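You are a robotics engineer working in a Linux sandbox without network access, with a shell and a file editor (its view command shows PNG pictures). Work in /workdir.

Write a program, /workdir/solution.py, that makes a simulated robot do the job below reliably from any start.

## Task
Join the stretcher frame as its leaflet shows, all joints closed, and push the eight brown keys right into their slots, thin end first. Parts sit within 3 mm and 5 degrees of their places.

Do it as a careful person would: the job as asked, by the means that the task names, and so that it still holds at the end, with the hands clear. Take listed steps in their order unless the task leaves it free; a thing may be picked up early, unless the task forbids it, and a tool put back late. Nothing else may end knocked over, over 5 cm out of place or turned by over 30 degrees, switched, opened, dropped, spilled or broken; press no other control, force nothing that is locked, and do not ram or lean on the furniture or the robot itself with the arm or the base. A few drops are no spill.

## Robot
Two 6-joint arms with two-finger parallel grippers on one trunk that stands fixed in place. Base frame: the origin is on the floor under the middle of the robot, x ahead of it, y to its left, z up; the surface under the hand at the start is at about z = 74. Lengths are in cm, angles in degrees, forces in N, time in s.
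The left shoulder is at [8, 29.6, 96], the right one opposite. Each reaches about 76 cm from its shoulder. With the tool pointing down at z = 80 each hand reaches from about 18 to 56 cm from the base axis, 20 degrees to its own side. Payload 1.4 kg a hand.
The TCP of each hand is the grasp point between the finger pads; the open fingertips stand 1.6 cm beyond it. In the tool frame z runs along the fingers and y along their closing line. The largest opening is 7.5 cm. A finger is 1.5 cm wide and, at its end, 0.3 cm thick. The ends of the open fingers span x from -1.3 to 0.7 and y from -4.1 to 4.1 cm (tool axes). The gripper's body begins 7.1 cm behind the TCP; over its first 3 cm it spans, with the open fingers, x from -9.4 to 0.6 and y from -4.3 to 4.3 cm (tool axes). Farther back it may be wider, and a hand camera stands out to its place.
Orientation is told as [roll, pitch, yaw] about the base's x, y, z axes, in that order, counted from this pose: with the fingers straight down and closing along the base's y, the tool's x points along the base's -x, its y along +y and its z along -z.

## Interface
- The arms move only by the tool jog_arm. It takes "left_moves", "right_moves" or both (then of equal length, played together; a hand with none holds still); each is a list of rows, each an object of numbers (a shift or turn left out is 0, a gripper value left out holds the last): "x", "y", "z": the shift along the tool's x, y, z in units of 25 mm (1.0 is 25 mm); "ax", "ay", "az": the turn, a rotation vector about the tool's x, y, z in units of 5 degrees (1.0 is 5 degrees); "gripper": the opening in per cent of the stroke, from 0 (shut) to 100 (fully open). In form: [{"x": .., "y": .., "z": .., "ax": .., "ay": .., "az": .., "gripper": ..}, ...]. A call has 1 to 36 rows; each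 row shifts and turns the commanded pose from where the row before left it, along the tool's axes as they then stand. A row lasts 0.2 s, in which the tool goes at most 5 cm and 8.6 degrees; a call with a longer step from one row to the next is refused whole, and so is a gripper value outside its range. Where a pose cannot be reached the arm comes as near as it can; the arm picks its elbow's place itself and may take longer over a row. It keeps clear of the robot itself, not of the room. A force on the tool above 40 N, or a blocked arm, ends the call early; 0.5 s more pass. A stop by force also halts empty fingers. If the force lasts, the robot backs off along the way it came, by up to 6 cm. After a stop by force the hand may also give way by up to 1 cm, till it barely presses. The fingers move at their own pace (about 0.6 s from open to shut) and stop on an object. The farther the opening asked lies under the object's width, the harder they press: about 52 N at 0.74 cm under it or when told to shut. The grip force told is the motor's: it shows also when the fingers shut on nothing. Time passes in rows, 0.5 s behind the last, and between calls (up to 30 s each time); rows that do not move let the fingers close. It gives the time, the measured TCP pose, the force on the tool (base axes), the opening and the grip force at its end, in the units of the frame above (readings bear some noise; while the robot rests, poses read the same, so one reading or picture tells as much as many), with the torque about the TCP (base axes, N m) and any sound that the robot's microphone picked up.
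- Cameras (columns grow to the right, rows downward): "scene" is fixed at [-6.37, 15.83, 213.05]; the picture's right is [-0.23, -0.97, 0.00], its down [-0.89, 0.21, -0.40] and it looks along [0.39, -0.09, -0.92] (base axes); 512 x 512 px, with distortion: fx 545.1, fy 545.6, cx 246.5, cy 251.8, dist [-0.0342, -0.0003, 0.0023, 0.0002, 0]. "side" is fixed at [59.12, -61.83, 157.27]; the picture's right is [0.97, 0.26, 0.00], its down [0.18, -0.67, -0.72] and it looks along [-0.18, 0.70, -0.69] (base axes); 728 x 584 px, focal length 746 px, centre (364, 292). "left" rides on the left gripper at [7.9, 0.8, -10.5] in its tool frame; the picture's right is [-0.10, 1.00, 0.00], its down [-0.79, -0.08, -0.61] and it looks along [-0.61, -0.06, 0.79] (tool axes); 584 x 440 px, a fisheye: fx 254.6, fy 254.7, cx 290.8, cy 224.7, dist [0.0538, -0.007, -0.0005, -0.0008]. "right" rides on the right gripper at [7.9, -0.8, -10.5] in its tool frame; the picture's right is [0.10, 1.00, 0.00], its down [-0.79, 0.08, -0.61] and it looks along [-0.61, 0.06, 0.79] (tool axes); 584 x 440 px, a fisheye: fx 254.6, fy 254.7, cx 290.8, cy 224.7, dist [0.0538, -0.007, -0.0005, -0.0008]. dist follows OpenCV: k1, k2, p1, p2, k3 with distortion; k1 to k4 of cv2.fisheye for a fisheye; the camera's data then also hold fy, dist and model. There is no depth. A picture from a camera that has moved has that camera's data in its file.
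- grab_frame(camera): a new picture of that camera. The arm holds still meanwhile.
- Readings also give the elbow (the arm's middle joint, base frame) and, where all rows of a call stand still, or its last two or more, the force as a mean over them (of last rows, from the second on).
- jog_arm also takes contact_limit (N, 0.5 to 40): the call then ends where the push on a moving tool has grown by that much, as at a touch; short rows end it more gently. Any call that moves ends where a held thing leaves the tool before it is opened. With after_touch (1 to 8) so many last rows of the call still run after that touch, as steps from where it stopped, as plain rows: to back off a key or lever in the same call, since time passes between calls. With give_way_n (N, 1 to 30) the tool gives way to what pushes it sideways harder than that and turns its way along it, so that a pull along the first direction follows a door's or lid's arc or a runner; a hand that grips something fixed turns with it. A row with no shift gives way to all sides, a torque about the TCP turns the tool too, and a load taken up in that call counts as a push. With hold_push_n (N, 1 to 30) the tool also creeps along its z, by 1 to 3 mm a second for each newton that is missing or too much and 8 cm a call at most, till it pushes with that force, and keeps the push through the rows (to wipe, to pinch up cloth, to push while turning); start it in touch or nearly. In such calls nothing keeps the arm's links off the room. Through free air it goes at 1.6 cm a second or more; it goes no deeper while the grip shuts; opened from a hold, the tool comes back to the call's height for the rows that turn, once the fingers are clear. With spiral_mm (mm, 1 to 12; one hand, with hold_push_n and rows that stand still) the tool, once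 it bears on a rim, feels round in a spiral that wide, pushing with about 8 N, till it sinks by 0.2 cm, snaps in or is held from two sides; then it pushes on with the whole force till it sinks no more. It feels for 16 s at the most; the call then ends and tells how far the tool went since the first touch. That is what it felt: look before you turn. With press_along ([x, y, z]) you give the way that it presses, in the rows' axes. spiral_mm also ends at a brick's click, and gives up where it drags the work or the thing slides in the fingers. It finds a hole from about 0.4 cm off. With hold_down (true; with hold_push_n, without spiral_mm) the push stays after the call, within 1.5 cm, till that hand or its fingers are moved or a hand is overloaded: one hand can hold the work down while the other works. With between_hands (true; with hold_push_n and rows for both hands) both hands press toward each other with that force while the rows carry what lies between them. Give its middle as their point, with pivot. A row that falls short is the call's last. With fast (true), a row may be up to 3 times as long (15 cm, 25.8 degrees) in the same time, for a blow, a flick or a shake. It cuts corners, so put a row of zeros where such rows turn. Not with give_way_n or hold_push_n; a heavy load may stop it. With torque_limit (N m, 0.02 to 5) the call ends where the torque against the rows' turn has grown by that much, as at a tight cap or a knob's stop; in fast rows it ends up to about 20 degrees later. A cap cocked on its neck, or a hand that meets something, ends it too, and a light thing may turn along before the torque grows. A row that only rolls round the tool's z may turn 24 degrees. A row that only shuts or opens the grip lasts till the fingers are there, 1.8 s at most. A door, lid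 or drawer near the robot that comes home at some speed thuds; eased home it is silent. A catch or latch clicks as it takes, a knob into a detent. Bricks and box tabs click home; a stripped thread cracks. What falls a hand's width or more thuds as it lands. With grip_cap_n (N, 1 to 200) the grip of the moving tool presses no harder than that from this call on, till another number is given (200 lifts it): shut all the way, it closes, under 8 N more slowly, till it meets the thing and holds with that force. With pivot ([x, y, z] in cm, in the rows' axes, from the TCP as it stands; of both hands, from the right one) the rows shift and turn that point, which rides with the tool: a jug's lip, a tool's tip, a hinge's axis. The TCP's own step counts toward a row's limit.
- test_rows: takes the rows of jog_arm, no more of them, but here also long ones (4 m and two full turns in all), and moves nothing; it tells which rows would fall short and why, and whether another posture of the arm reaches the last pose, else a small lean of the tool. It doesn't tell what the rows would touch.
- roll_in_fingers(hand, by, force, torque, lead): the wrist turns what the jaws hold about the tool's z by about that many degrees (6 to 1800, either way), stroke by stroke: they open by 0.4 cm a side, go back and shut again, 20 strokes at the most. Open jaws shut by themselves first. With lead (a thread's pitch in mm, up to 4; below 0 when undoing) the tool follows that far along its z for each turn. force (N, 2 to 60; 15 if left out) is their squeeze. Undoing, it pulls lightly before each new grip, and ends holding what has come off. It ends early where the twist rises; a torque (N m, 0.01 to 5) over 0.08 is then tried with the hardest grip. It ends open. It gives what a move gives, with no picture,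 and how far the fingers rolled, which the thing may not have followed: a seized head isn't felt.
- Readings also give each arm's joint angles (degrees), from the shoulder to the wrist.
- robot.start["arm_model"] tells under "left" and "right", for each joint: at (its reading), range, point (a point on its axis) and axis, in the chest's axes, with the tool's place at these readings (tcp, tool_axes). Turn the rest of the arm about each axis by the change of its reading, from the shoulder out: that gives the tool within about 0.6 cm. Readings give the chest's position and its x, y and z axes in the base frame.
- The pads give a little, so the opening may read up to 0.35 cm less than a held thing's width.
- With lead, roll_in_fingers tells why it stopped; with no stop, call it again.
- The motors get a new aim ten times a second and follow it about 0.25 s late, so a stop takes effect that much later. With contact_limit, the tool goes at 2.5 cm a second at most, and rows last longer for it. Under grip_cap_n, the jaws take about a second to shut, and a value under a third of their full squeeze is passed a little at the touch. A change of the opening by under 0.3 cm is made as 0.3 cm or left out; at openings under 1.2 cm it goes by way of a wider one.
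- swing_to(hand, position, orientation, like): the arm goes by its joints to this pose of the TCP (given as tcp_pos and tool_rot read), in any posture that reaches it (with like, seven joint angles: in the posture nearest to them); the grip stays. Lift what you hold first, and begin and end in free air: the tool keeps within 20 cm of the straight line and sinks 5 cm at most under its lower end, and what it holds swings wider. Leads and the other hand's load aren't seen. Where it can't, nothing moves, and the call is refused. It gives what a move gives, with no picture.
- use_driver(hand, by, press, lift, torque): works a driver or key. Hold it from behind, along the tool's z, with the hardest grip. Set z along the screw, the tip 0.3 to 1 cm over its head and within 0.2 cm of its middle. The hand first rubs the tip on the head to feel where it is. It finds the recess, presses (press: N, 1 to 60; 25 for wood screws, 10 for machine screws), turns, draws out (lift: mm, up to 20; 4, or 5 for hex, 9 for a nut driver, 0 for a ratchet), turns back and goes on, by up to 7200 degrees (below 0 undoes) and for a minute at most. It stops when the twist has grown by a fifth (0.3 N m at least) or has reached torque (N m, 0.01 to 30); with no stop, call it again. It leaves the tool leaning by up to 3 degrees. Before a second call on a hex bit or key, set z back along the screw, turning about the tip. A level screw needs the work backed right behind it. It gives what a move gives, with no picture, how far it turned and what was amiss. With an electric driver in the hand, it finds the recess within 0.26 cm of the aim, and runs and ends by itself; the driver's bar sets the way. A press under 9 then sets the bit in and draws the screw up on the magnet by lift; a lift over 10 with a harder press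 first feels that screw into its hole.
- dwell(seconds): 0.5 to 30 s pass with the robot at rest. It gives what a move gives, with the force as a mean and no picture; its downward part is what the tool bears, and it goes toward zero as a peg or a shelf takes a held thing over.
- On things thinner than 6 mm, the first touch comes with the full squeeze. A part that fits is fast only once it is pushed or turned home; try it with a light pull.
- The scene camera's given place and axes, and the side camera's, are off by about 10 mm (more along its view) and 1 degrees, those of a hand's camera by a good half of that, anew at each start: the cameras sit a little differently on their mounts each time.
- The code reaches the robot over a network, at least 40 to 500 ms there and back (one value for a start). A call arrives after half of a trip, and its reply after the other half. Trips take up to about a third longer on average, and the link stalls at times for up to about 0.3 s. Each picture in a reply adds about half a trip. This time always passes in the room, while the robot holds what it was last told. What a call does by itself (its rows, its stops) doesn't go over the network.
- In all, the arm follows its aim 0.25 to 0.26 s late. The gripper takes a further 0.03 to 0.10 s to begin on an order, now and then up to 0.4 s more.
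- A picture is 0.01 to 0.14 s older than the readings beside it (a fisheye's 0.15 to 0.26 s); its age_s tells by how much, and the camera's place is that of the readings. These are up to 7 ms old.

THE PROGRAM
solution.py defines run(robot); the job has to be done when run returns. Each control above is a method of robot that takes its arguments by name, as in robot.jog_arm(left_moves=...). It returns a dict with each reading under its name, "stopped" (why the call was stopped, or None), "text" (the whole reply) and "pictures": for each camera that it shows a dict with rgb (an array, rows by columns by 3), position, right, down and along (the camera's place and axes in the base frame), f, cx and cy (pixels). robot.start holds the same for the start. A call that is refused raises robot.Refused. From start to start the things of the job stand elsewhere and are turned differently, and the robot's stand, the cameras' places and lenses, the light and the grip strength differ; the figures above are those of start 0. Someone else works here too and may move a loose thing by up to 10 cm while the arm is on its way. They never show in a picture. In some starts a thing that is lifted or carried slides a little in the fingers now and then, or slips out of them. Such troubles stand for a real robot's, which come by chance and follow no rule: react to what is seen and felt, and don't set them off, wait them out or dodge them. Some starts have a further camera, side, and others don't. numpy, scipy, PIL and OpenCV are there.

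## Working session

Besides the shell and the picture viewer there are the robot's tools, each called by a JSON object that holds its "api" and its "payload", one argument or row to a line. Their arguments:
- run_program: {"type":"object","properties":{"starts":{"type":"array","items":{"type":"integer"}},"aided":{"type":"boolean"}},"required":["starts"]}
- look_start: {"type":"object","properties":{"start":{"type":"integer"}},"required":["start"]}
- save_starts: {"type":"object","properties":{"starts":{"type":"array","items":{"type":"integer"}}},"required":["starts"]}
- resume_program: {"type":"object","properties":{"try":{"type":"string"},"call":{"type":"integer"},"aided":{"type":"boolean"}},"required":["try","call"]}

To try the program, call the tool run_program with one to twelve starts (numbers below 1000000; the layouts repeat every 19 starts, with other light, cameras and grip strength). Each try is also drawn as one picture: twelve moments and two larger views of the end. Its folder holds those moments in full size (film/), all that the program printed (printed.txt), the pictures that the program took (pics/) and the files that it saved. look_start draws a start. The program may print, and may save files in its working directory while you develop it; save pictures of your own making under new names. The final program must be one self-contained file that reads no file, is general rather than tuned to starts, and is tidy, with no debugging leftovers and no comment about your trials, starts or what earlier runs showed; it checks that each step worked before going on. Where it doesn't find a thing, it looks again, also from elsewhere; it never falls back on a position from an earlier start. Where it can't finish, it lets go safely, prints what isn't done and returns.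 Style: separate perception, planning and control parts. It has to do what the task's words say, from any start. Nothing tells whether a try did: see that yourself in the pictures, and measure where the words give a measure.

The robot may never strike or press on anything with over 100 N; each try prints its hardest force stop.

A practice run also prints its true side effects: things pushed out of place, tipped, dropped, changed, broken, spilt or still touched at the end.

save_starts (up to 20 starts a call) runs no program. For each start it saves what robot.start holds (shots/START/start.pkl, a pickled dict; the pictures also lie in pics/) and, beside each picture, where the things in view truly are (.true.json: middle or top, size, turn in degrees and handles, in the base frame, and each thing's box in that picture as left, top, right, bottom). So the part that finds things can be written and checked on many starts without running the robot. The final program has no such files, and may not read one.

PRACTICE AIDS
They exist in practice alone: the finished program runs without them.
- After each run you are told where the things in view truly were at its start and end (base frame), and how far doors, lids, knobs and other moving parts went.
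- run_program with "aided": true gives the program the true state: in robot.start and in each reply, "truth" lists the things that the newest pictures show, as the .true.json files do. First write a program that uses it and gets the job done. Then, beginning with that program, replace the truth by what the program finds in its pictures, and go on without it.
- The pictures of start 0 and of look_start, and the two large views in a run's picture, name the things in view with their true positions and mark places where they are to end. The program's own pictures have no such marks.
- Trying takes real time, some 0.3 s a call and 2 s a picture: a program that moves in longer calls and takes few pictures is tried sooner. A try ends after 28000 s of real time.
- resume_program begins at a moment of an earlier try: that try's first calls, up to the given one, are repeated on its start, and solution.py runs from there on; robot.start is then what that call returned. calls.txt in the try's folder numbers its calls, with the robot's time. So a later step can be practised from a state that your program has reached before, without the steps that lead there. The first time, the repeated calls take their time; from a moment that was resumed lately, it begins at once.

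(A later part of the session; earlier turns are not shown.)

View /workdir/pics/m.png

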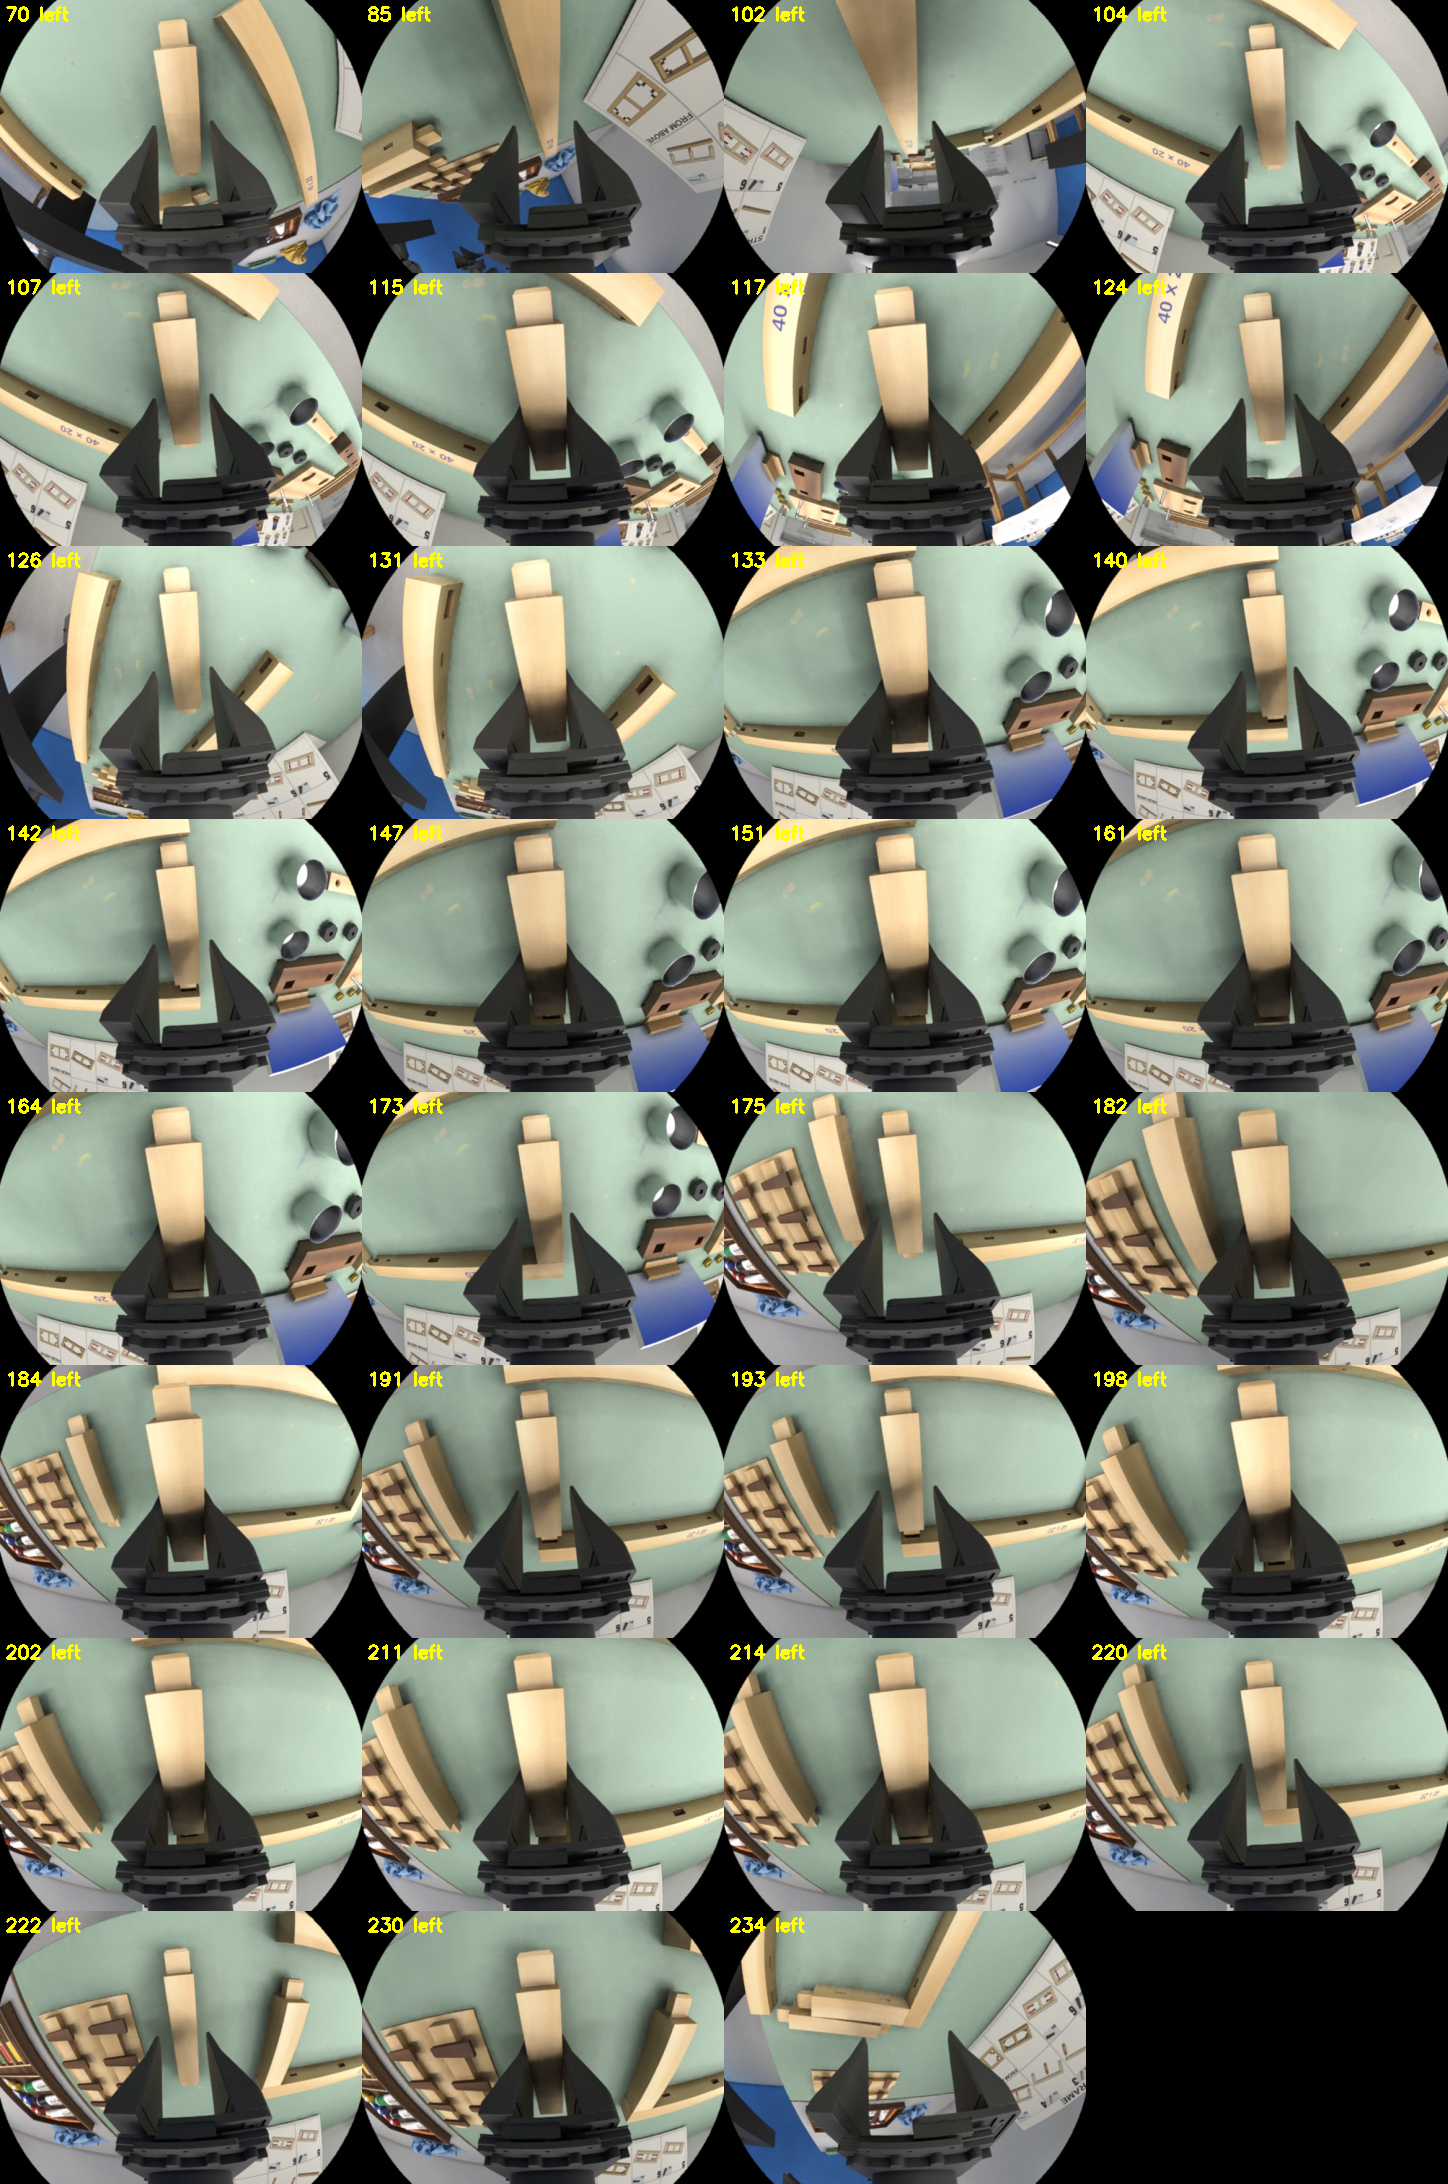

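```bash
cd /workdir && grep -n "def holds_for" -A48 src/50_holds.py; grep -n "def hooks_for" -A22 src/50_holds.py; grep -n "def key_touches" -A14 src/50_holds.py; sed -n 58,135p src/75_skills.py; sed -n 179,211p src/75_skills.py
```

```text
82:def holds_for(shape):
83-    """The upright holds on a part, and all holds: those once for each skew, in the same order."""
84-    if shape is KEY:
85-        holds = [key_hold(flip, pitch, skew) for skew in (0, 8, -8, 16, -16, 23, -23)
86-                 for flip in (0, 180) for pitch in (0, 7, -7, 14, -14)]
87-    else:
88-        places = (0, 3, -3, 4.5, -4.5) if shape.kind is LONG else (0, 1.5, -1.5, 5, -5)
89-        shallow = [SHALLOW] * (shape is not shape.kind)
90-        holds = [bar_hold(shape, depth, at, flip, pitch, skew) for skew in (0, 8, -8, 15, -15, 21, -21)
91-                 for depth in [2 * shape.core[2] - (0.5 if skew else 0.7)] + shallow for at in places for flip in (0, 180)
92-                 for pitch in (0, 12, -12, 24, -24, 35, -35, 45, -45)]
93-    return Holds([hold for hold in holds if not hold.skew]), Holds(holds)
94-
95-
96-@functools.cache
97-def key_shifts():
98-    """Holds on a key's ends or its middle, by which it is taken out of a tight place and laid down in the open."""
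99-    holds = []
100-    for flip, pitch in lattice((0, 180), (0, 8, -8, 16, -16, 24, -24)):
101-        height, cost = KEY_PINCH[2] + tip_drop(pitch, 0, 0), 10 + (pitch / 12) ** 2
102-        holds += [Hold(tool_at(np.array([at, 0, height]), flip, pitch, 0), 3.0, cost + abs(at), 0, False)
103-                  for at in (-1.2, -0.6, 0, 0.6)]
104-        holds += [Hold(flat(0, 0, 0, 90) @ tool_at(np.array([at, 0, height]), flip, pitch, 0), 2 * KEY_HALF + 1.3,
105-                       cost + 1 + 3 * abs(at), 0, False) for at in (0, 0.25, -0.25, 0.5, -0.5)]
106-    return Holds(holds)
107-
108-
109-@functools.cache
110-def hooks_for(shape):
111-    """Shut fingers laid over a bar's far top edge, or a tenon's, to draw it nearer."""
112-    edges = [(at, *shape.core[1:], flip) for flip in (0, 180)
113-             for at in ((0, 6, -6, 12, -12, 18, -18) if shape.kind is LONG else (0, 5.5, -5.5))]
114-    if shape.kind is not LONG:
115-        edges += [(at, *shape.corners[1, :, 1:].max(0), flip) for at, flip in ((8.3, 0), (-8.3, 180))]
116-    hooks = []
117-    for (at, half, top, flip), side, lean, pitch in itertools.product(edges, (1, -1), range(30, 63, 4),
118-                                                                      (0, 15, -15, 30, -30)):
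119-        tool = tool_at(np.array([at, side * half, top]), flip, pitch, side * lean)
120-        tool = tool @ pose((0, 0.45 * np.sign(tool[2, 1]), 1.0))
121-        if headroom(shape, apply(tool, HAND_POINTS[HAND_POINTS[:, 2] < -1])) > 0.15:
122-            cost = (lean / 30) ** 2 + (pitch / 30) ** 2 + 0.06 * (shape.core[0] - abs(at))
123-            hooks.append(Hold(tool, 0.0, cost, side * lean))
124-    return Holds(hooks)
125-
126-
127-@functools.cache
128-def key_touches():
129-    """Shut fingertips set on a key, to drag it."""
130-    return Holds([Hold(tool_at(np.array([at, 0, KEY_THICK / 2]), flip, pitch, skew), 0.0,
110:def hooks_for(shape):
111-    """Shut fingers laid over a bar's far top edge, or a tenon's, to draw it nearer."""
112-    edges = [(at, *shape.core[1:], flip) for flip in (0, 180)
113-             for at in ((0, 6, -6, 12, -12, 18, -18) if shape.kind is LONG else (0, 5.5, -5.5))]
114-    if shape.kind is not LONG:
115-        edges += [(at, *shape.corners[1, :, 1:].max(0), flip) for at, flip in ((8.3, 0), (-8.3, 180))]
116-    hooks = []
117-    for (at, half, top, flip), side, lean, pitch in itertools.product(edges, (1, -1), range(30, 63, 4),
118-                                                                      (0, 15, -15, 30, -30)):
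119-        tool = tool_at(np.array([at, side * half, top]), flip, pitch, side * lean)
120-        tool = tool @ pose((0, 0.45 * np.sign(tool[2, 1]), 1.0))
121-        if headroom(shape, apply(tool, HAND_POINTS[HAND_POINTS[:, 2] < -1])) > 0.15:
122-            cost = (lean / 30) ** 2 + (pitch / 30) ** 2 + 0.06 * (shape.core[0] - abs(at))
123-            hooks.append(Hold(tool, 0.0, cost, side * lean))
124-    return Holds(hooks)
125-
126-
127-@functools.cache
128-def key_touches():
129-    """Shut fingertips set on a key, to drag it."""
130-    return Holds([Hold(tool_at(np.array([at, 0, KEY_THICK / 2]), flip, pitch, skew), 0.0,
131-                       abs(at) + (pitch / 15) ** 2 + (skew / 15) ** 2, skew)
132-                  for at, flip, pitch, skew in lattice((0, -1.6, 1.6), range(0, 360, 45), (0, 15, -15), (0, 15, -15))])
128:def key_touches():
129-    """Shut fingertips set on a key, to drag it."""
130-    return Holds([Hold(tool_at(np.array([at, 0, KEY_THICK / 2]), flip, pitch, skew), 0.0,
131-                       abs(at) + (pitch / 15) ** 2 + (skew / 15) ** 2, skew)
132-                  for at, flip, pitch, skew in lattice((0, -1.6, 1.6), range(0, 360, 45), (0, 15, -15), (0, 15, -15))])
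133-
134-
135-def tipped(shape, side, angle):
136-    """How a bar moves, in its own frame, as it is tipped to one side over its lower edge."""
137-    edge = shape.core * (0, side, -1)
138-    return pose(edge, rot((-side * angle, 0, 0))) @ pose(-edge)
139-
140-
141-@functools.cache
142-def squeezes_for(corner):
    def hover(self, name, opening, thing, over, tolerance):
        """Brings a hand to the pose that over() gives for the thing, and corrects it by what the camera shows."""
        planned = thing.pose
        arm = self.reach(name, shifted(over(), 1.5 * UP), opening)
        for again in (False, True, True):
            if thing in self.eyes.look(name).misfits and thing.shown >= 25 and thing not in self.world.joined:
                self.world.lose(thing)
            moved = difference(thing.pose, planned)
            if thing.lost or norm(moved[:3]) > 1.2 or norm(moved[3:]) > 10:
                raise Setback("the part has moved")
            off = norm(difference(over(), arm.tool)[:2])
            arm.steer(over(), shift=0.1, turn=0.5)
            if off < (2 if again else 1) * tolerance:
                break
        return arm

    @staticmethod
    def descend(arm, tool, tolerance):
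        for _ in range(2):
            arm.steer(tool, speed=0.8, shift=tolerance, turn=0.6, contact_limit=TOUCH)
            miss = difference(tool, arm.tool)[:3]
            if norm(miss) < 0.4:
                break
            if arm.lead[:3] @ unit(miss) > 0.8:
                raise Setback("the fingers are blocked")

    def take(self, thing, name, hold):
        """Closes a hand on a part."""
        is_key = thing.shape is KEY
        height = top_of(thing) + 0.6
        if thing in self.world.joined and is_key:
            height = BAR_TOP + 0.3
        arm = self.hover(name, hold.opening, thing, lambda: backed_off(thing.pose @ hold.tool, height),
                         0.0 if is_key else 0.3)
        tool = thing.pose @ hold.tool
        self.descend(arm, shifted(tool, max(LOWEST_TIP - hand_at(tool, hold.opening)[:, 2].min(), 0) * UP),
                     0.07 if is_key else 0.15)
        arm.grip(0, KEY_GRIP if is_key else FULL_FORCE)
        self.world.attach(thing, arm.model)
        self.world.seat(thing, (0.05, 0.05, 0.04, 1, 1, 3) if is_key else (0.04, 0.05, 0.08, 1, 0.5, 0.5))
        if not is_key and (thing.tumbled or not hold.skew):
            self.feel_side(arm)
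        self.check_grip(arm)
        return arm

    @staticmethod
    def feel_side(arm):
        """A bar is higher than wide, so the opening tells whether it lies on its side."""
        bar = arm.load
        for shape in (bar.shape.kind, ROLLED[bar.shape.kind]):
            if -0.13 < arm.opening - 2 * shape.core[1] < 0.06:
                bar.tumbled = False
                if shape is not bar.shape:
                    bar.shape = shape
                    raise Setback("the bar lies on another face")

    @staticmethod
    def grips(arm):
        return -0.5 < arm.opening - 2 * arm.load.shape.core[arm.load.gripped_axis] < 0.6

    def check_grip(self, arm):
        if not self.grips(arm):
            raise Setback("the part is not between the fingers")

    def look_at_load(self, arm, doubt=0.08):
        """Sees how the part lies in the fingers; it may have slid."""
        self.check_grip(arm)
        thing = arm.load
        self.world.loosen([thing], doubt * np.array([1, 0.25, 1, 5, 20, 5]), arm.tool)
        if thing not in self.eyes.look(arm.name).seen and thing.shape is not KEY:
            self.set_down(arm, shifted(arm.tool, self.drop_of(thing) * UP), 0.8)
            raise Setback("the part has slid in the fingers")

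    def drop_of(self, thing):
        """How far a part in the hand must rise to rest on what is under it."""
        return min(self.planner.space(thing).rise(apply(thing.pose, footprint(thing.shape)), 0.0), 0.0)

    @staticmethod
    def pull(self, bar, plan):
        """Lays the shut fingers over a bar's far edge and draws it nearer."""
        arm = self.hover(plan.name, 0.0, bar, lambda: shifted(bar.pose @ plan.hold.tool, 1.3 * UP), 0.2)
        way = -np.sign(plan.hold.skew) * bar.pose[:3, 1]
        arm.nudge(-1.3 * UP, 0.5)
        self.world.put(bar, plan.result, (1, 1, 0.003, 0.02, 0.02, 6))
        bar.tumbled = True
        arm.nudge(0.5 * way - 1.3 * UP, 0.4)
        arm.nudge(plan.length * way, 0.6)
        arm.nudge(5 * UP)
        self.eyes.look(arm.name)

    def drag(self, key, grasp, step):
        """Sets the shut fingertips on a key and drags it over the bench."""
        arm = self.hover(grasp.name, 0.0, key, lambda: backed_off(key.pose @ grasp.hold.tool, BAR_TOP + 0.3), 0.0)
        self.descend(arm, key.pose @ grasp.hold.tool, 0.1)
        arm.press_to(arm.model.reading[2, 3], PRELOAD)
        self.world.put(key, shifted(key.pose, step), (0.7, 0.7, 0.003, 0.02, 0.02, 12))
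        arm.shove(step)
        arm.relax()
        self.withdraw(arm, BAR_TOP)

    def rake(self, frame, grasp, way):
        """Sweeps the shut fingertips low over the bench; the next sweep will go another way."""
        start, *_, end = way @ grasp.hold.tool
        arm = self.reach(grasp.name, backed_off(start, BAR_TOP + 1.5), 0.0)
        self.planner.shunned.append((arm.model, start))
        self.descend(arm, start, 0.15)
        arm.nudge((end - start)[:3, 3], 0.5)
        if frame:
            self.jolt(frame)
        self.withdraw(arm, BAR_TOP)
```

```bash
cd /workdir; cat dev/harness.py | head -120; sed -n 1,80p src/50_holds.py; grep -nE "^(SHORT|BRACE|LONG|ROLLED|BAR_|TENON|KEY)[A-Z_]* *=|def bar_shape|def tenon" -A2 src/20_shapes.py | head -70
```

```text
# ---------------- development harness (not part of the final program) ----------------
import pickle,time,json,io,os,sys,traceback
np.set_printoptions(precision=2,suppress=True,linewidth=200)
LOG=open('log.txt','w',buffering=1)
def say(*a): print(*a,file=LOG)
def pp(p):
    e=Rotation.from_matrix(p[:3,:3]).as_euler('xyz',degrees=True);return f'[{p[0,3]:.2f} {p[1,3]:.2f} {p[2,3]:.2f}|{e[0]:.1f} {e[1]:.1f} {e[2]:.1f}]'
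class Spy:
    def __init__(s,robot): s.robot=robot;s.n=0;s.start=robot.start;s.Refused=robot.Refused;s.last=robot.start;s.truth=None
    def __getattr__(s,name):
        f=getattr(s.robot,name)
        def g(**k):
            s.n+=1;r=f(**k);s.truth=r.get('truth') or s.truth
            if name=='jog_arm':
                s.last=r;h='left' if 'left_moves' in k else 'right'
                extra=[l for l in r['text'].split('\n') if l and not l.startswith(('left_','right_','chest','clock','left joints','right joints','stops so far','truth'))]
                say(f"      #{s.n} {h[0]} n={len(k[h+'_moves'])} t={r['clock']} p={r[h+'_tcp_pos']} r={r[h+'_tool_rot']} F={r[h+'_ft_force']} w={r[h+'_grip_width']} g={r[h+'_grip_force']}",'EVENT '+str(extra) if extra else '')
            return r
        return g
R_LONG,R_SHORT,R_BRACE=ROLLED.values()
SHAPES=dict(LONG=LONG,SHORT=SHORT,BRACE=BRACE,KEY=KEY,RACK=RACK,R_LONG=R_LONG,R_SHORT=R_SHORT,R_BRACE=R_BRACE)
class _P(pickle.Pickler):
    def persistent_id(s,o):
        if isinstance(o,Spy): return ('robot',)
        if isinstance(o,Shape):
            for k,v in SHAPES.items():
                if v is o: return ('g',k)
        if isinstance(o,type) and globals().get(o.__name__) is o and o.__module__==World.__module__: return ('g',o.__name__)
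class _U(pickle.Unpickler):
    def persistent_load(s,p): return s.robot if p[0]=='robot' else globals()[p[1]]
JOB=None;SPY=None
def nm(t):
    W=JOB.world
    return {LONG:'S' if t is max(W.longs,key=lambda b:b.stamp) else 'L',SHORT:'s',BRACE:'b',KEY:'k',RACK:'r'}[t.shape.kind]+str(W.all.index(t))+('R' if t.shape is not t.shape.kind else '')
def show(a):
    if isinstance(a,Thing): return nm(a)+(pp(a.pose) if a.pose is not None else '')
    if isinstance(a,Arm): return a.name
    if isinstance(a,Hold): z=a.tool[:3,2];return f'hold(at{a.tool[0,3]+1.6*z[0]:.1f} flip{int(a.tool[0,0]>0)} p{np.degrees(np.arcsin(z[0])):.0f} sk{a.skew})'
    if isinstance(a,(Grasp,Pull)): return a.name+' '+show(a.hold)+f' c{a.cost:.1f}'
    if isinstance(a,Slot): return f'slot({nm(a.bar)},{a.at})'
    if isinstance(a,np.ndarray): return pp(a) if a.shape==(4,4) else str(a.mean(0)) if a.ndim==2 else str(a)
    if isinstance(a,(str,float,int)): return str(a)
    return ''
def truth_of(t):
    names={LONG:'stretcher bar',SHORT:'short',BRACE:'brace',KEY:'canvas key',RACK:'key rest'}
    c=[x for x in SPY.truth or [] if names[t.shape.kind] in x['name'] and (t.shape.kind is not LONG or 'short' not in x['name'])]
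    if not c: return ''
    x=min(c,key=lambda x:norm(x['centre']-t.pose[:3,3]));return f" T{x['centre']} {x['yaw']}"
def dump(view,name):
    im=cv2.resize(view.rgb.astype(np.uint8)[...,::-1],None,fx=2,fy=2,interpolation=cv2.INTER_CUBIC)
    o=getattr(view,'outline',None)
    if o is not None and hasattr(o,'target'):
        for p,k in zip(o.target-o.error[:,None]*o.normals,o.good):
            cv2.circle(im,tuple(np.rint(((p+.5)*2-.5)*16).astype(int).tolist()),14,(255,0,0) if k else (0,0,255),-1,cv2.LINE_AA,4)
    os.makedirs('fit',exist_ok=True);cv2.imwrite(f'fit/{name}.jpg',im,[1,80])
def trace_calls(cls,names,indent):
    for name in names:
        def make(name,f):
            def g(self,*a,**k):
                say(indent+name,*filter(None,map(show,a)));return f(self,*a,**k)
            return g
        setattr(cls,name,make(name,getattr(cls,name)))
trace_calls(Skills,'survey view take lay pull slide line_up ease straighten glide enter follow_slot gauge aim squeeze put_down press square_up drag tip_over rake seek draw_out'.split(),'  ')
trace_calls(Job,['bring','close_up'],' ')
_look=Eyes.look
def look(self,camera):
    t=time.process_time();v=_look(self,camera);W=self.world;dump(v,f'{SPY.n:03d}_{camera}')
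    out=f'    look {SPY.n} {camera} {time.process_time()-t:.1f}s '+' '.join(f'{nm(t)}:{t.matched}/{t.shown}'+('' if t in v.seen else '!') for t in W.things if t.shown>5 and (t.shape is not KEY or t.holder or t.share<.6))
    out+=''.join(' LOST '+nm(t) for t in W.all if t.lost)
    F=JOB.frame
    for t in W.things:
        if t.holder:
            out+=f'\n      held {nm(t)} {pp(t.pose)} grip {pp(t.grip)}{truth_of(t)}'
            if F and t in F.homes and F.lined_up(t,7): out+=f' misfit {np.array(F.misfit(t))} off {F.off_line(t):.2f} S {pp(F.stamped.pose)}'
            if F and t.shape is LONG and F.entered(F.closing): out+=f' RACK {F.racking():.2f} gap {F.widest_gap():.2f}'
            if F and t.shape is KEY:
                s=min(F.slots,key=lambda s:norm(s.tip_of(t)))
                if norm(s.tip_of(t))<4: out+=f' tip {s.tip_of(t)} open {F.openness():.2f}'
    say(out);return v
Eyes.look=look
_note=Job.note
def note(self,e):
    say('SETBACK',SPY.n,e,[f.name for f in traceback.extract_tb(e.__traceback__)][1:]);_note(self,e)
Job.note=note
def status():
    F=JOB.frame
    if not F: return ' '.join(f'{nm(t)}({t.pose[0,3]:.1f},{t.pose[1,3]:.1f},{yaw_of(t.pose):.0f})f{t.facing:.1f}' for t in JOB.world.longs+JOB.world.pieces if not t.lost)
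    return ' '.join(f'{nm(b)}{np.array(F.misfit(b))}' for b in F.homes if F.lined_up(b,7))+' keys '+' '.join(f'{s.tip_of(F.key_in(s))[0]:.2f}' for s in F.slots if F.key_in(s))
_find=Job.find_parts
def find_parts(self):
    say(f'STEP {SPY.n} t={SPY.last["clock"]} M{__import__("resource").getrusage(0).ru_maxrss>>10}',status());os.makedirs('ck',exist_ok=True)
    with open(f'ck/{SPY.n:04d}.pkl','wb') as f: _P(f).dump((SPY.n,self))
    if globals().get('STOP_AT') and SPY.n>STOP_AT: raise GiveUp('dev stop')
    return _find(self)
Job.find_parts=find_parts
def verdict(tr):
    g=lambda w:[np.array(x['centre'][:2]) for x in tr if w(x['name'])]
    try:
        S,=g(lambda n:'stamped' in n);L,=g(lambda n:n.startswith('long'));a,b=g(lambda n:'short' in n);u=unit(a-b)
        return f'gap {norm(L-S)-16.8:.2f} rack {(L-S)@u:.2f}'
    except Exception as e: return repr(e)
def run(robot):
    global JOB,SPY
    SPY=Spy(robot);t=time.time()
    try:
        if globals().get('RESUME'):
            u=_U(open(RESUME,'rb'));u.robot=SPY;SPY.n,JOB=u.load()
        else: JOB=Job(SPY)
        JOB.run();say('END',SPY.n,status(),f'{time.time()-t:.0f}s cpu {time.process_time():.0f}')
        tr=robot.grab_frame(camera="scene").get("truth")
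        if tr: say("TRUE",verdict(tr))
    except Exception:
        say('CRASH',traceback.format_exc());print('CRASH')
# ======================================================================================
# Planning: the frame's layout and the ways to take hold of its parts
# ======================================================================================

FRAME_DEPTH = BAR_WIDTH + 2 * SHORT_HALF        # from the stamped bar's middle to the other long bar's
STAGING_GAP = TENON_LENGTH + 0.6                # how far from home a part is laid down before it is slid in
LEAST_WAIT = FRAME_DEPTH + 2 * STAGING_GAP      # where the other long bar leaves just enough room for that
KEY_HOME, KEY_ENTRY, KEY_READY = 2.4, 1.6, -1.2     # depths of a key's tip in its slot
KEY_CAUGHT = 0.22                                   # a tip that is seen this deep has found its slot
KEY_STUCK = 0.8                                     # a key that jams this deep stays there by itself
KEY_HELD = 1.2                                      # from here on the jaws can span the key and its bar
KEY_SPAN = BAR_WIDTH + 2 * KEY_HALF - KEY_HOME
KEY_PINCH = np.array([-2.0, 0, -0.18])          # where the fingertips hold a key
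KEY_SLANT = 7.0                                 # the second key of a corner passes the first at this angle

SHALLOW, TIPPING = 1.3, 62.0    # a bar on its side is held this near its top, and let go at this tilt
PALM = lattice(np.linspace(-9.4, 0.6, 11), np.linspace(-4.3, 4.3, 7), [-6.8])       # in the tool frame
LENS = np.array([[7.9, 0.0, -10.5]])
FINGERTIPS = np.array([0.1, 0, 1.6])

# Homes in the stamped bar's frame; the slots of the short bars face inward.
SHORT_HOMES = [flat(side * CORNER_AT, FRAME_DEPTH / 2, 0, side * 90) for side in (1, -1)]
BRACE_HOMES = [flat(0, FRAME_DEPTH / 2, 0, yaw) for yaw in (90, -90)]
CLOSING_HOME = flat(0, FRAME_DEPTH, 0, 180)

Hold = namedtuple("Hold", "tool opening cost skew final", defaults=[True])      # final: fit to join the part with
Zone = namedtuple("Zone", "pose half")


class Holds:
    """A family of tool poses in a part's frame, as arrays."""

    def __init__(self, holds):
        self.holds = holds
        self.tools, self.openings, self.costs, self.skews, self.finals = (np.array(column) for column in zip(*holds))

    def __getitem__(self, index):
        return self.holds[index]


def tool_at(tip, flip, pitch, skew):
    """The tool with its fingertips about a point: pitched about its closing line, then skewed about the part's x."""
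    matrix = rot((skew, 0, 0)) @ rot((0, pitch, 0)) @ rot((0, 0, flip)) @ TOOL_DOWN
    return pose(tip - matrix @ FINGERTIPS, matrix)


def tip_drop(pitch, skew, opening):
    """How far the fingertips' lowest corner lies under their middle."""
    return 0.6 * abs(np.sin(np.radians(pitch))) + (opening / 2 + 0.3) * abs(np.sin(np.radians(skew)))


def headroom(shape, points):
    """How high the lowest of these points that lie over a bar is above it."""
    over = (np.abs(points[:, :2]) < shape.core[:2] + 0.3).all(1)
    return (points[over, 2] - shape.core[2]).min(initial=np.inf)


def bar_hold(shape, depth, at, flip, pitch, skew):
    """A hold with the fingertips this far under a bar's top, or as far as the hand's body and its camera allow.

    A skewed hold bears on the far top edge and low on the near face; the bar then rolls flat against the pads.
    """
    sine, cosine = np.sin(np.radians(abs(skew))), np.cos(np.radians(skew))
    opening = 2 * shape.core[1] * cosine + 2.7 * sine + (1.2 if skew else 1.6)
    height = shape.core[2] - depth + tip_drop(pitch, skew, opening)
    held = tool_at(np.array([at, 0, height]), flip, pitch, 0)
    lack = max(0.2 - headroom(shape, apply(held, PALM)), 1.8 - headroom(shape, apply(held, LENS)), 0)
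    aside = (0.35 - height) * np.tan(np.radians(skew))
    cost = 0.08 * abs(at) + (pitch / 30) ** 2 + (skew / 12) ** 2 + lack
    if depth - lack < (2.6 if skew else min(depth, 2.0)):
        cost = np.inf
    return Hold(tool_at(np.array([at, aside, height + lack]), flip, pitch, skew), opening, cost, skew)


def key_hold(flip, pitch, skew):
    """Keys are held by the head, with the fingertips hardly under their lower face."""
    tip = KEY_PINCH + tip_drop(pitch, 0, 0) * UP
    return Hold(tool_at(tip, flip, pitch, skew), 3.2, (pitch / 9) ** 2 + (skew / 12) ** 2, skew, not skew)


122:ROLLED = {shape: on_its_side(shape) for shape in (LONG, SHORT, BRACE)}
123-
124-
```

```bash
cd /workdir && sed -n 1,135p src/55_space.py; sed -n 140,178p src/75_skills.py; grep -n "def shove" -A16 src/70_arm.py; grep -n "def nudge" -A12 src/70_arm.py;  grep -n "def grip" -A16 src/70_arm.py; grep -n "def relax" -A12 src/70_arm.py; sed -n 516,535p src/75_skills.py
```

```text
# ======================================================================================
# Planning: room for the hand, and paths through it
# ======================================================================================

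LEAST_MARGIN = 2.0      # to the joints' limits, in a plan
DARING = -1.5           # the margin of a last resort, which also passes things more closely
BLOCKED = 8.0           # the cost of moving a part out of the way first
LOW_LIFT = 1.3          # how high a part is carried over the bare bench
MOST_SLIP = 1.8         # further room under a bar that passes over things, as it may slide down in the fingers
STAND_X, STAND_TOP = 16.0, 93.0     # the room that the robot's own stand takes
BATCH = 2000            # poses that are rated at once, to bound the memory in use
HEEL = ((-6.6, -4.8), (-8.1, -5.2), (-9.6, -5.5))       # x and z along the rear edge of a finger's root


def hand_outline():
    """Points on the shut hand, and the side to which each one goes as the fingers open."""
    rows = []
    depths, *columns = np.array(FINGER_SECTIONS).T
    levels = (1.6, 1.3, 0.9, 0.5, 0.1, -0.5, -1.1, -1.8, -2.5, -3.2, -3.8, -4.5, -5.2)
    for (k, z), side in itertools.product(enumerate(levels), (1, -1)):
        x0, x1, _, outer = (np.interp(z, depths, column) for column in columns)
        rows += [(x, side * outer, z, side) for x in np.linspace(x0, x1, 1 if k % 2 else int((x1 - x0) / 1.3) + 2)]
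    rows += [(x, side * y, z, side) for (x, z), y, side in itertools.product(HEEL, (0.4, 1.6, 2.8), (1, -1))]
    body = lattice((-9.8, -6.2, -2.6, 1), (-4.7, -1.6, 1.6, 4.7), [-6.8], [0])
    wrist = lattice((-11, -4.5, 2), (-6, 0, 6), (-13, -21), [0])
    camera = lattice((6, 10.5), (-3, 0, 3), (-8.3, -14), [0])
    rows = np.vstack([rows, body, wrist, camera])
    return rows[:, :3], rows[:, 3:] * (0, 0.5, 0)


HAND_POINTS, HAND_SPREAD = hand_outline()


def hand_at(tools, openings):
    """Points on the hand at each pose."""
    local = HAND_POINTS + np.asarray(openings)[..., None, None] * HAND_SPREAD
    return local @ np.swapaxes(tools[..., :3, :3], -1, -2) + tools[..., None, :3, 3]


def likeness(poses, other, distance):
    """1 where a pose is the other one, and less the farther it is turned or, by this scale, shifted from it."""
    apart = np.abs(poses - other)
    return np.exp(-apart[..., :2, 3].sum(-1) / distance - apart[..., :3, :3].sum((-2, -1)))


def in_reach(hand, tools):
    """The poses, drawn toward the arm's base as far as its elbow and wrist need, and kept off the robot's stand."""
    inward = unit((hand.kinematics.base - tools[..., :3, 3]) * (1, 1, 0))
    for _ in range(20):
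        joints = hand.joints_for(tools)
        strained = (joints[..., 2:3] < 39) | (joints[..., 3:4] > hand.kinematics.range[3, 1] - 2)
        tools = shifted(tools, 0.4 * inward * strained)
    points = hand_at(tools, hand.opening)
    nearest = np.where(points[..., 2] < STAND_TOP, points[..., 0], np.inf).min(-1)
    return shifted(tools, np.maximum(STAND_X - nearest, 0)[..., None] * (1, 0, 0))


class Space:
    """Height maps of what is in the way: hard for what stays, soft for what may be there, loose for the parts."""

    def __init__(self, terrain, loose=(), fixed=(), shunned=()):
        self.bench, self.brink = terrain.bench, terrain.brink
        self.things, self.shunned = list(loose), shunned
        self.soft = cv2.dilate(terrain.top, disc(2))
        self.hard = np.minimum(self.soft, SURE_HEIGHT)
        self.hard[MAP_X < STAND_X] = STAND_TOP
        self.loose = np.full_like(self.hard, TABLE_Z)
        self.labels = np.zeros(self.hard.shape, np.int32)
        for thing in fixed:
            self.draw(self.hard, thing, 0)
        for index, thing in enumerate(loose):
            self.draw(self.loose, thing, 1 << index)
        self.tight = cv2.erode(self.hard, disc(1))

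    def draw(self, heights, thing, label):
        margin = 0 if thing.shape is RACK else 0.25
        for block in apply(thing.pose, thing.shape.corners[thing.shape.material != HOLE]):
            hull = cv2.convexHull(np.stack(cells_of(block)[::-1], 1))
            mask = cv2.fillConvexPoly(np.zeros(heights.shape, np.uint8), hull, 1)
            mask = cv2.polylines(mask, [hull], True, 1, 2 if margin else 1) > 0
            heights[mask] = np.maximum(heights[mask], block[:, 2].max() + margin)
            self.labels[mask] |= label

    def rate(self, hand, tools, openings, least=LEAST_MARGIN):
        """The cost of having the tool at each pose, and the loose things that it would touch, as bits."""
        shape = tools.shape[:-2]
        tools, openings = tools.reshape(-1, 4, 4), np.broadcast_to(openings, shape).ravel()
        batches = [self.rate_batch(hand, tools[k:k + BATCH], openings[k:k + BATCH], least)
                   for k in range(0, max(len(tools), 1), BATCH)]
        return tuple(np.concatenate(column).reshape(shape) for column in zip(*batches))

    def rate_batch(self, hand, tools, openings, least):
        margins = np.minimum(hand.margins(tools), hand.margins(shifted(tools, 3 * UP)) + 1)
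        cost, touched = np.full(margins.shape, np.inf), np.zeros(margins.shape, np.int32)
        ok = margins >= least
        points = hand_at(tools[ok], openings[ok])
        cells, z = cells_of(points), points[..., 2]
        touched[ok] = np.bitwise_or.reduce(np.where(z < self.loose[cells], self.labels[cells], 0), -1)
        doubtful = (z < self.soft[cells]).mean(-1)
        cost[ok] = np.where((z < (self.tight if least == DARING else self.hard)[cells]).any(-1), np.inf,
                            2 * (doubtful > 0) + 20 * doubtful + (np.maximum(10 - margins[ok], 0) / 6) ** 2)
        for failed in (tool for other, tool in self.shunned if other is hand):
            cost += 4 * likeness(tools, failed, 5)
        return cost + BLOCKED * (touched != 0) + 10 * (least == DARING), touched

    def rate_holds(self, hand, poses, holds, least=LEAST_MARGIN):
        """Like rate, for each of the holds on a part at each of the poses."""
        cost, touched = self.rate(hand, poses[..., None, :, :] @ holds.tools, holds.openings, least)
        return cost + holds.costs, touched

    def free_holds(self, hand, poses, holds, least=LEAST_MARGIN):
        """The cost of the holds that touch nothing at these poses."""
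        cost, touched = self.rate_holds(hand, poses, holds, least)
        return np.where(touched, np.inf, cost)

    def named(self, bits):
        return [thing for index, thing in enumerate(self.things) if bits >> index & 1]

    def room(self):
        """The distance from each cell to the nearest thing."""
        free = np.maximum(self.hard, self.loose) <= TABLE_Z
        return cv2.distanceTransform(free.astype(np.uint8), cv2.DIST_L2, 5) * CELL

    def rise(self, points, clearance, heights=None):
        """How far each row of points must rise to clear what lies under it."""
        cells = cells_of(points)
        under = np.maximum(self.hard, self.loose)[cells] if heights is None else heights[cells]
        return (under + clearance - points[..., 2]).max(-1)

    def travel(self, hand, target, opening):
        """Poses for the empty hand on its way to the target, by its joints and over everything."""
        start, end = hand.joints, hand.kinematics.solve(hand.reading_for(target))
        count = int(max(np.abs(end - start).max() / 8, norm(target[:3, 3] - hand.tool[:3, 3]) / 3)) + 2
        tools = np.array([hand.tool_at(joints) for joints in np.linspace(start, end, count)])
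        points = hand_at(tools, max(opening, hand.opening))
    def lift(self, arm):
        tool = shifted(arm.tool, (1.5 if arm.load.shape is KEY else 0.9) * UP)
        arm.move(in_reach(arm.model, tool), speed=0.8)
        self.look_at_load(arm)

    def carry(self, arm, path):
        self.aimed = [(arm.model, path[-1])]
        arm.move(*path, speed=2.5, turn=6.0)
        self.look_at_load(arm)

    def lay(self, arm, where):
        """Lowers the part in the hand to a pose on the bench and lets go."""
        thing = arm.load
        tool = where @ inverse(thing.grip)
        tool = shifted(tool, max(LOWEST_TIP - hand_at(tool, arm.opening)[:, 2].min(), 0.04) * UP)
        arm.steer(shifted(tool, max(thing.pose[2, 3] - where[2, 3], 0.5) * UP), shift=0.1, turn=0.4, tries=2)
        self.set_down(arm, tool, 0.15)

    def set_down(self, arm, tool, doubt):
        """Lowers the hand to a pose, or till the part in it stands, and lets go."""
        thing = arm.load
        try:
            arm.steer(tool, speed=0.8, shift=0.12, turn=0.6, tries=2, contact_limit=TOUCH)
        except Setback:
            doubt = 0.8
        self.let_go(arm)
        self.world.loosen([thing], doubt * np.array([1, 1, 1.5, 13, 13, 20 if thing.shape is KEY else 5]))
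        self.world.rest([thing], rest_height(thing.shape))
        self.withdraw(arm, top_of(thing))

    def let_go(self, arm, gap=1.3):
        arm.grip(arm.opening + gap)
        self.world.detach(arm.load)

    def withdraw(self, arm, top):
        """Draws the fingers back from a part, and sees how it lies."""
        arm.move(backed_off(arm.tool, top + 1.5), speed=1.5)
        self.eyes.look(arm.name)

95:    def shove(self, step, onward=np.zeros(3)):
96-        """Shifts the tool over the bench against friction: the command goes ahead till the readings have followed.
97-
98-        In the direction onward the tool may overshoot; it isn't drawn back.
99-        """
100-        end = self.model.reading[:3, 3] + step
101-        for _ in range(14):
102-            left = (end - self.model.reading[:3, 3]) * (1, 1, 0)
103-            left -= min(left @ onward, 0) * onward
104-            if norm(left) < 0.06 or norm(self.lead[:3]) > 4:
105-                break
106-            self.nudge(unit(left) * min(norm(left) + 0.04, 0.5), 0.25)
107-
108-    def press_to(self, floor, depth):
109-        """Tells the tool to be under a height as read; the depth holds at 40 cm from the base, nearer the arm is stiffer."""
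110-        radius = norm(self.command[:2, 3] - self.model.kinematics.base[:2])
111-        self.nudge((floor - depth * min(radius / 40, 1) - self.command[2, 3]) * UP, 0.3)
78:    def nudge(self, step, speed=1.0, **options):
79-        """Shifts and turns the command by a step in the base frame."""
80-        self.play([nudged(self.command, np.r_[step, np.zeros(6 - len(step))])], speed, 3.0, **options)
81-
82-    def steer(self, tool, speed=1.0, shift=0.06, turn=0.5, tries=3, **options):
83-        """Goes straight to a true pose close by, and works off what the joints' friction leaves.
84-
85-        The wrist sticks in small turns, which would shift the tool; so these are left out.
86-        """
87-        wanted = self.model.reading_for(tool)
88-        for share in [1.0] + [0.85] * (tries - 1):
89-            left = difference(wanted, self.model.reading)
90-            left[3:] *= norm(left[3:]) >= turn
133:    def grip(self, opening, force=FULL_FORCE):
134-        """Sets the opening; with opening 0 it squeezes with that force. Gives the opening reached."""
135-        row = {"gripper": 100 * min(opening / FULL_OPENING, 1.0)}
136-        self.send([row] + [{"x": 0.0}] * (5 if force < FULL_FORCE else 1), grip_cap_n=force)
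137-        return self.opening
138-
139-
113:    def relax(self):
114-        """Takes back most of the push with which the hand leans on something."""
115-        lead = self.lead[:3]
116-        if norm(lead) > 0.25:
117-            self.nudge(-lead * (1 - 0.15 / norm(lead)))
118-
119-    def wiggle(self, step, swing, strokes):
120-        """Shifts the command slowly while it swings up and down, the last time to the side that swing names."""
121-        swings = [swing * (-1) ** k for k in reversed(range(strokes))] + [0.0]
122-        poses = [shifted(self.command, step * k / len(swings) + swing * UP) for k, swing in enumerate(swings, 1)]
123-        self.play(poses, 0.17, 3.0)
124-
125-    def grope(self, step, sweep, swing):
    def recover(self, frame):
        """After a setback: puts down whatever a hand still holds, and raises the hands."""
        for arm in self.arms.values():
            for _ in range(3):
                if arm.load and self.grips(arm):
                    with contextlib.suppress(Setback):
                        self.put_down(arm, frame)
            thing = arm.load
            if thing:
                self.world.lose(thing)
                arm.grip(max(arm.opening, 2 * thing.shape.half[1]) + 0.8)
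            if hand_at(arm.tool, arm.opening)[:, 2].min() < BAR_TOP + 1:
                if frame:
                    self.jolt(frame)
                try:
                    self.withdraw(arm, BAR_TOP)
                except Setback:
                    arm.move(in_reach(arm.model, shifted(arm.tool, 5 * UP)), speed=1.5)

    def put_down(self, arm, frame):
```

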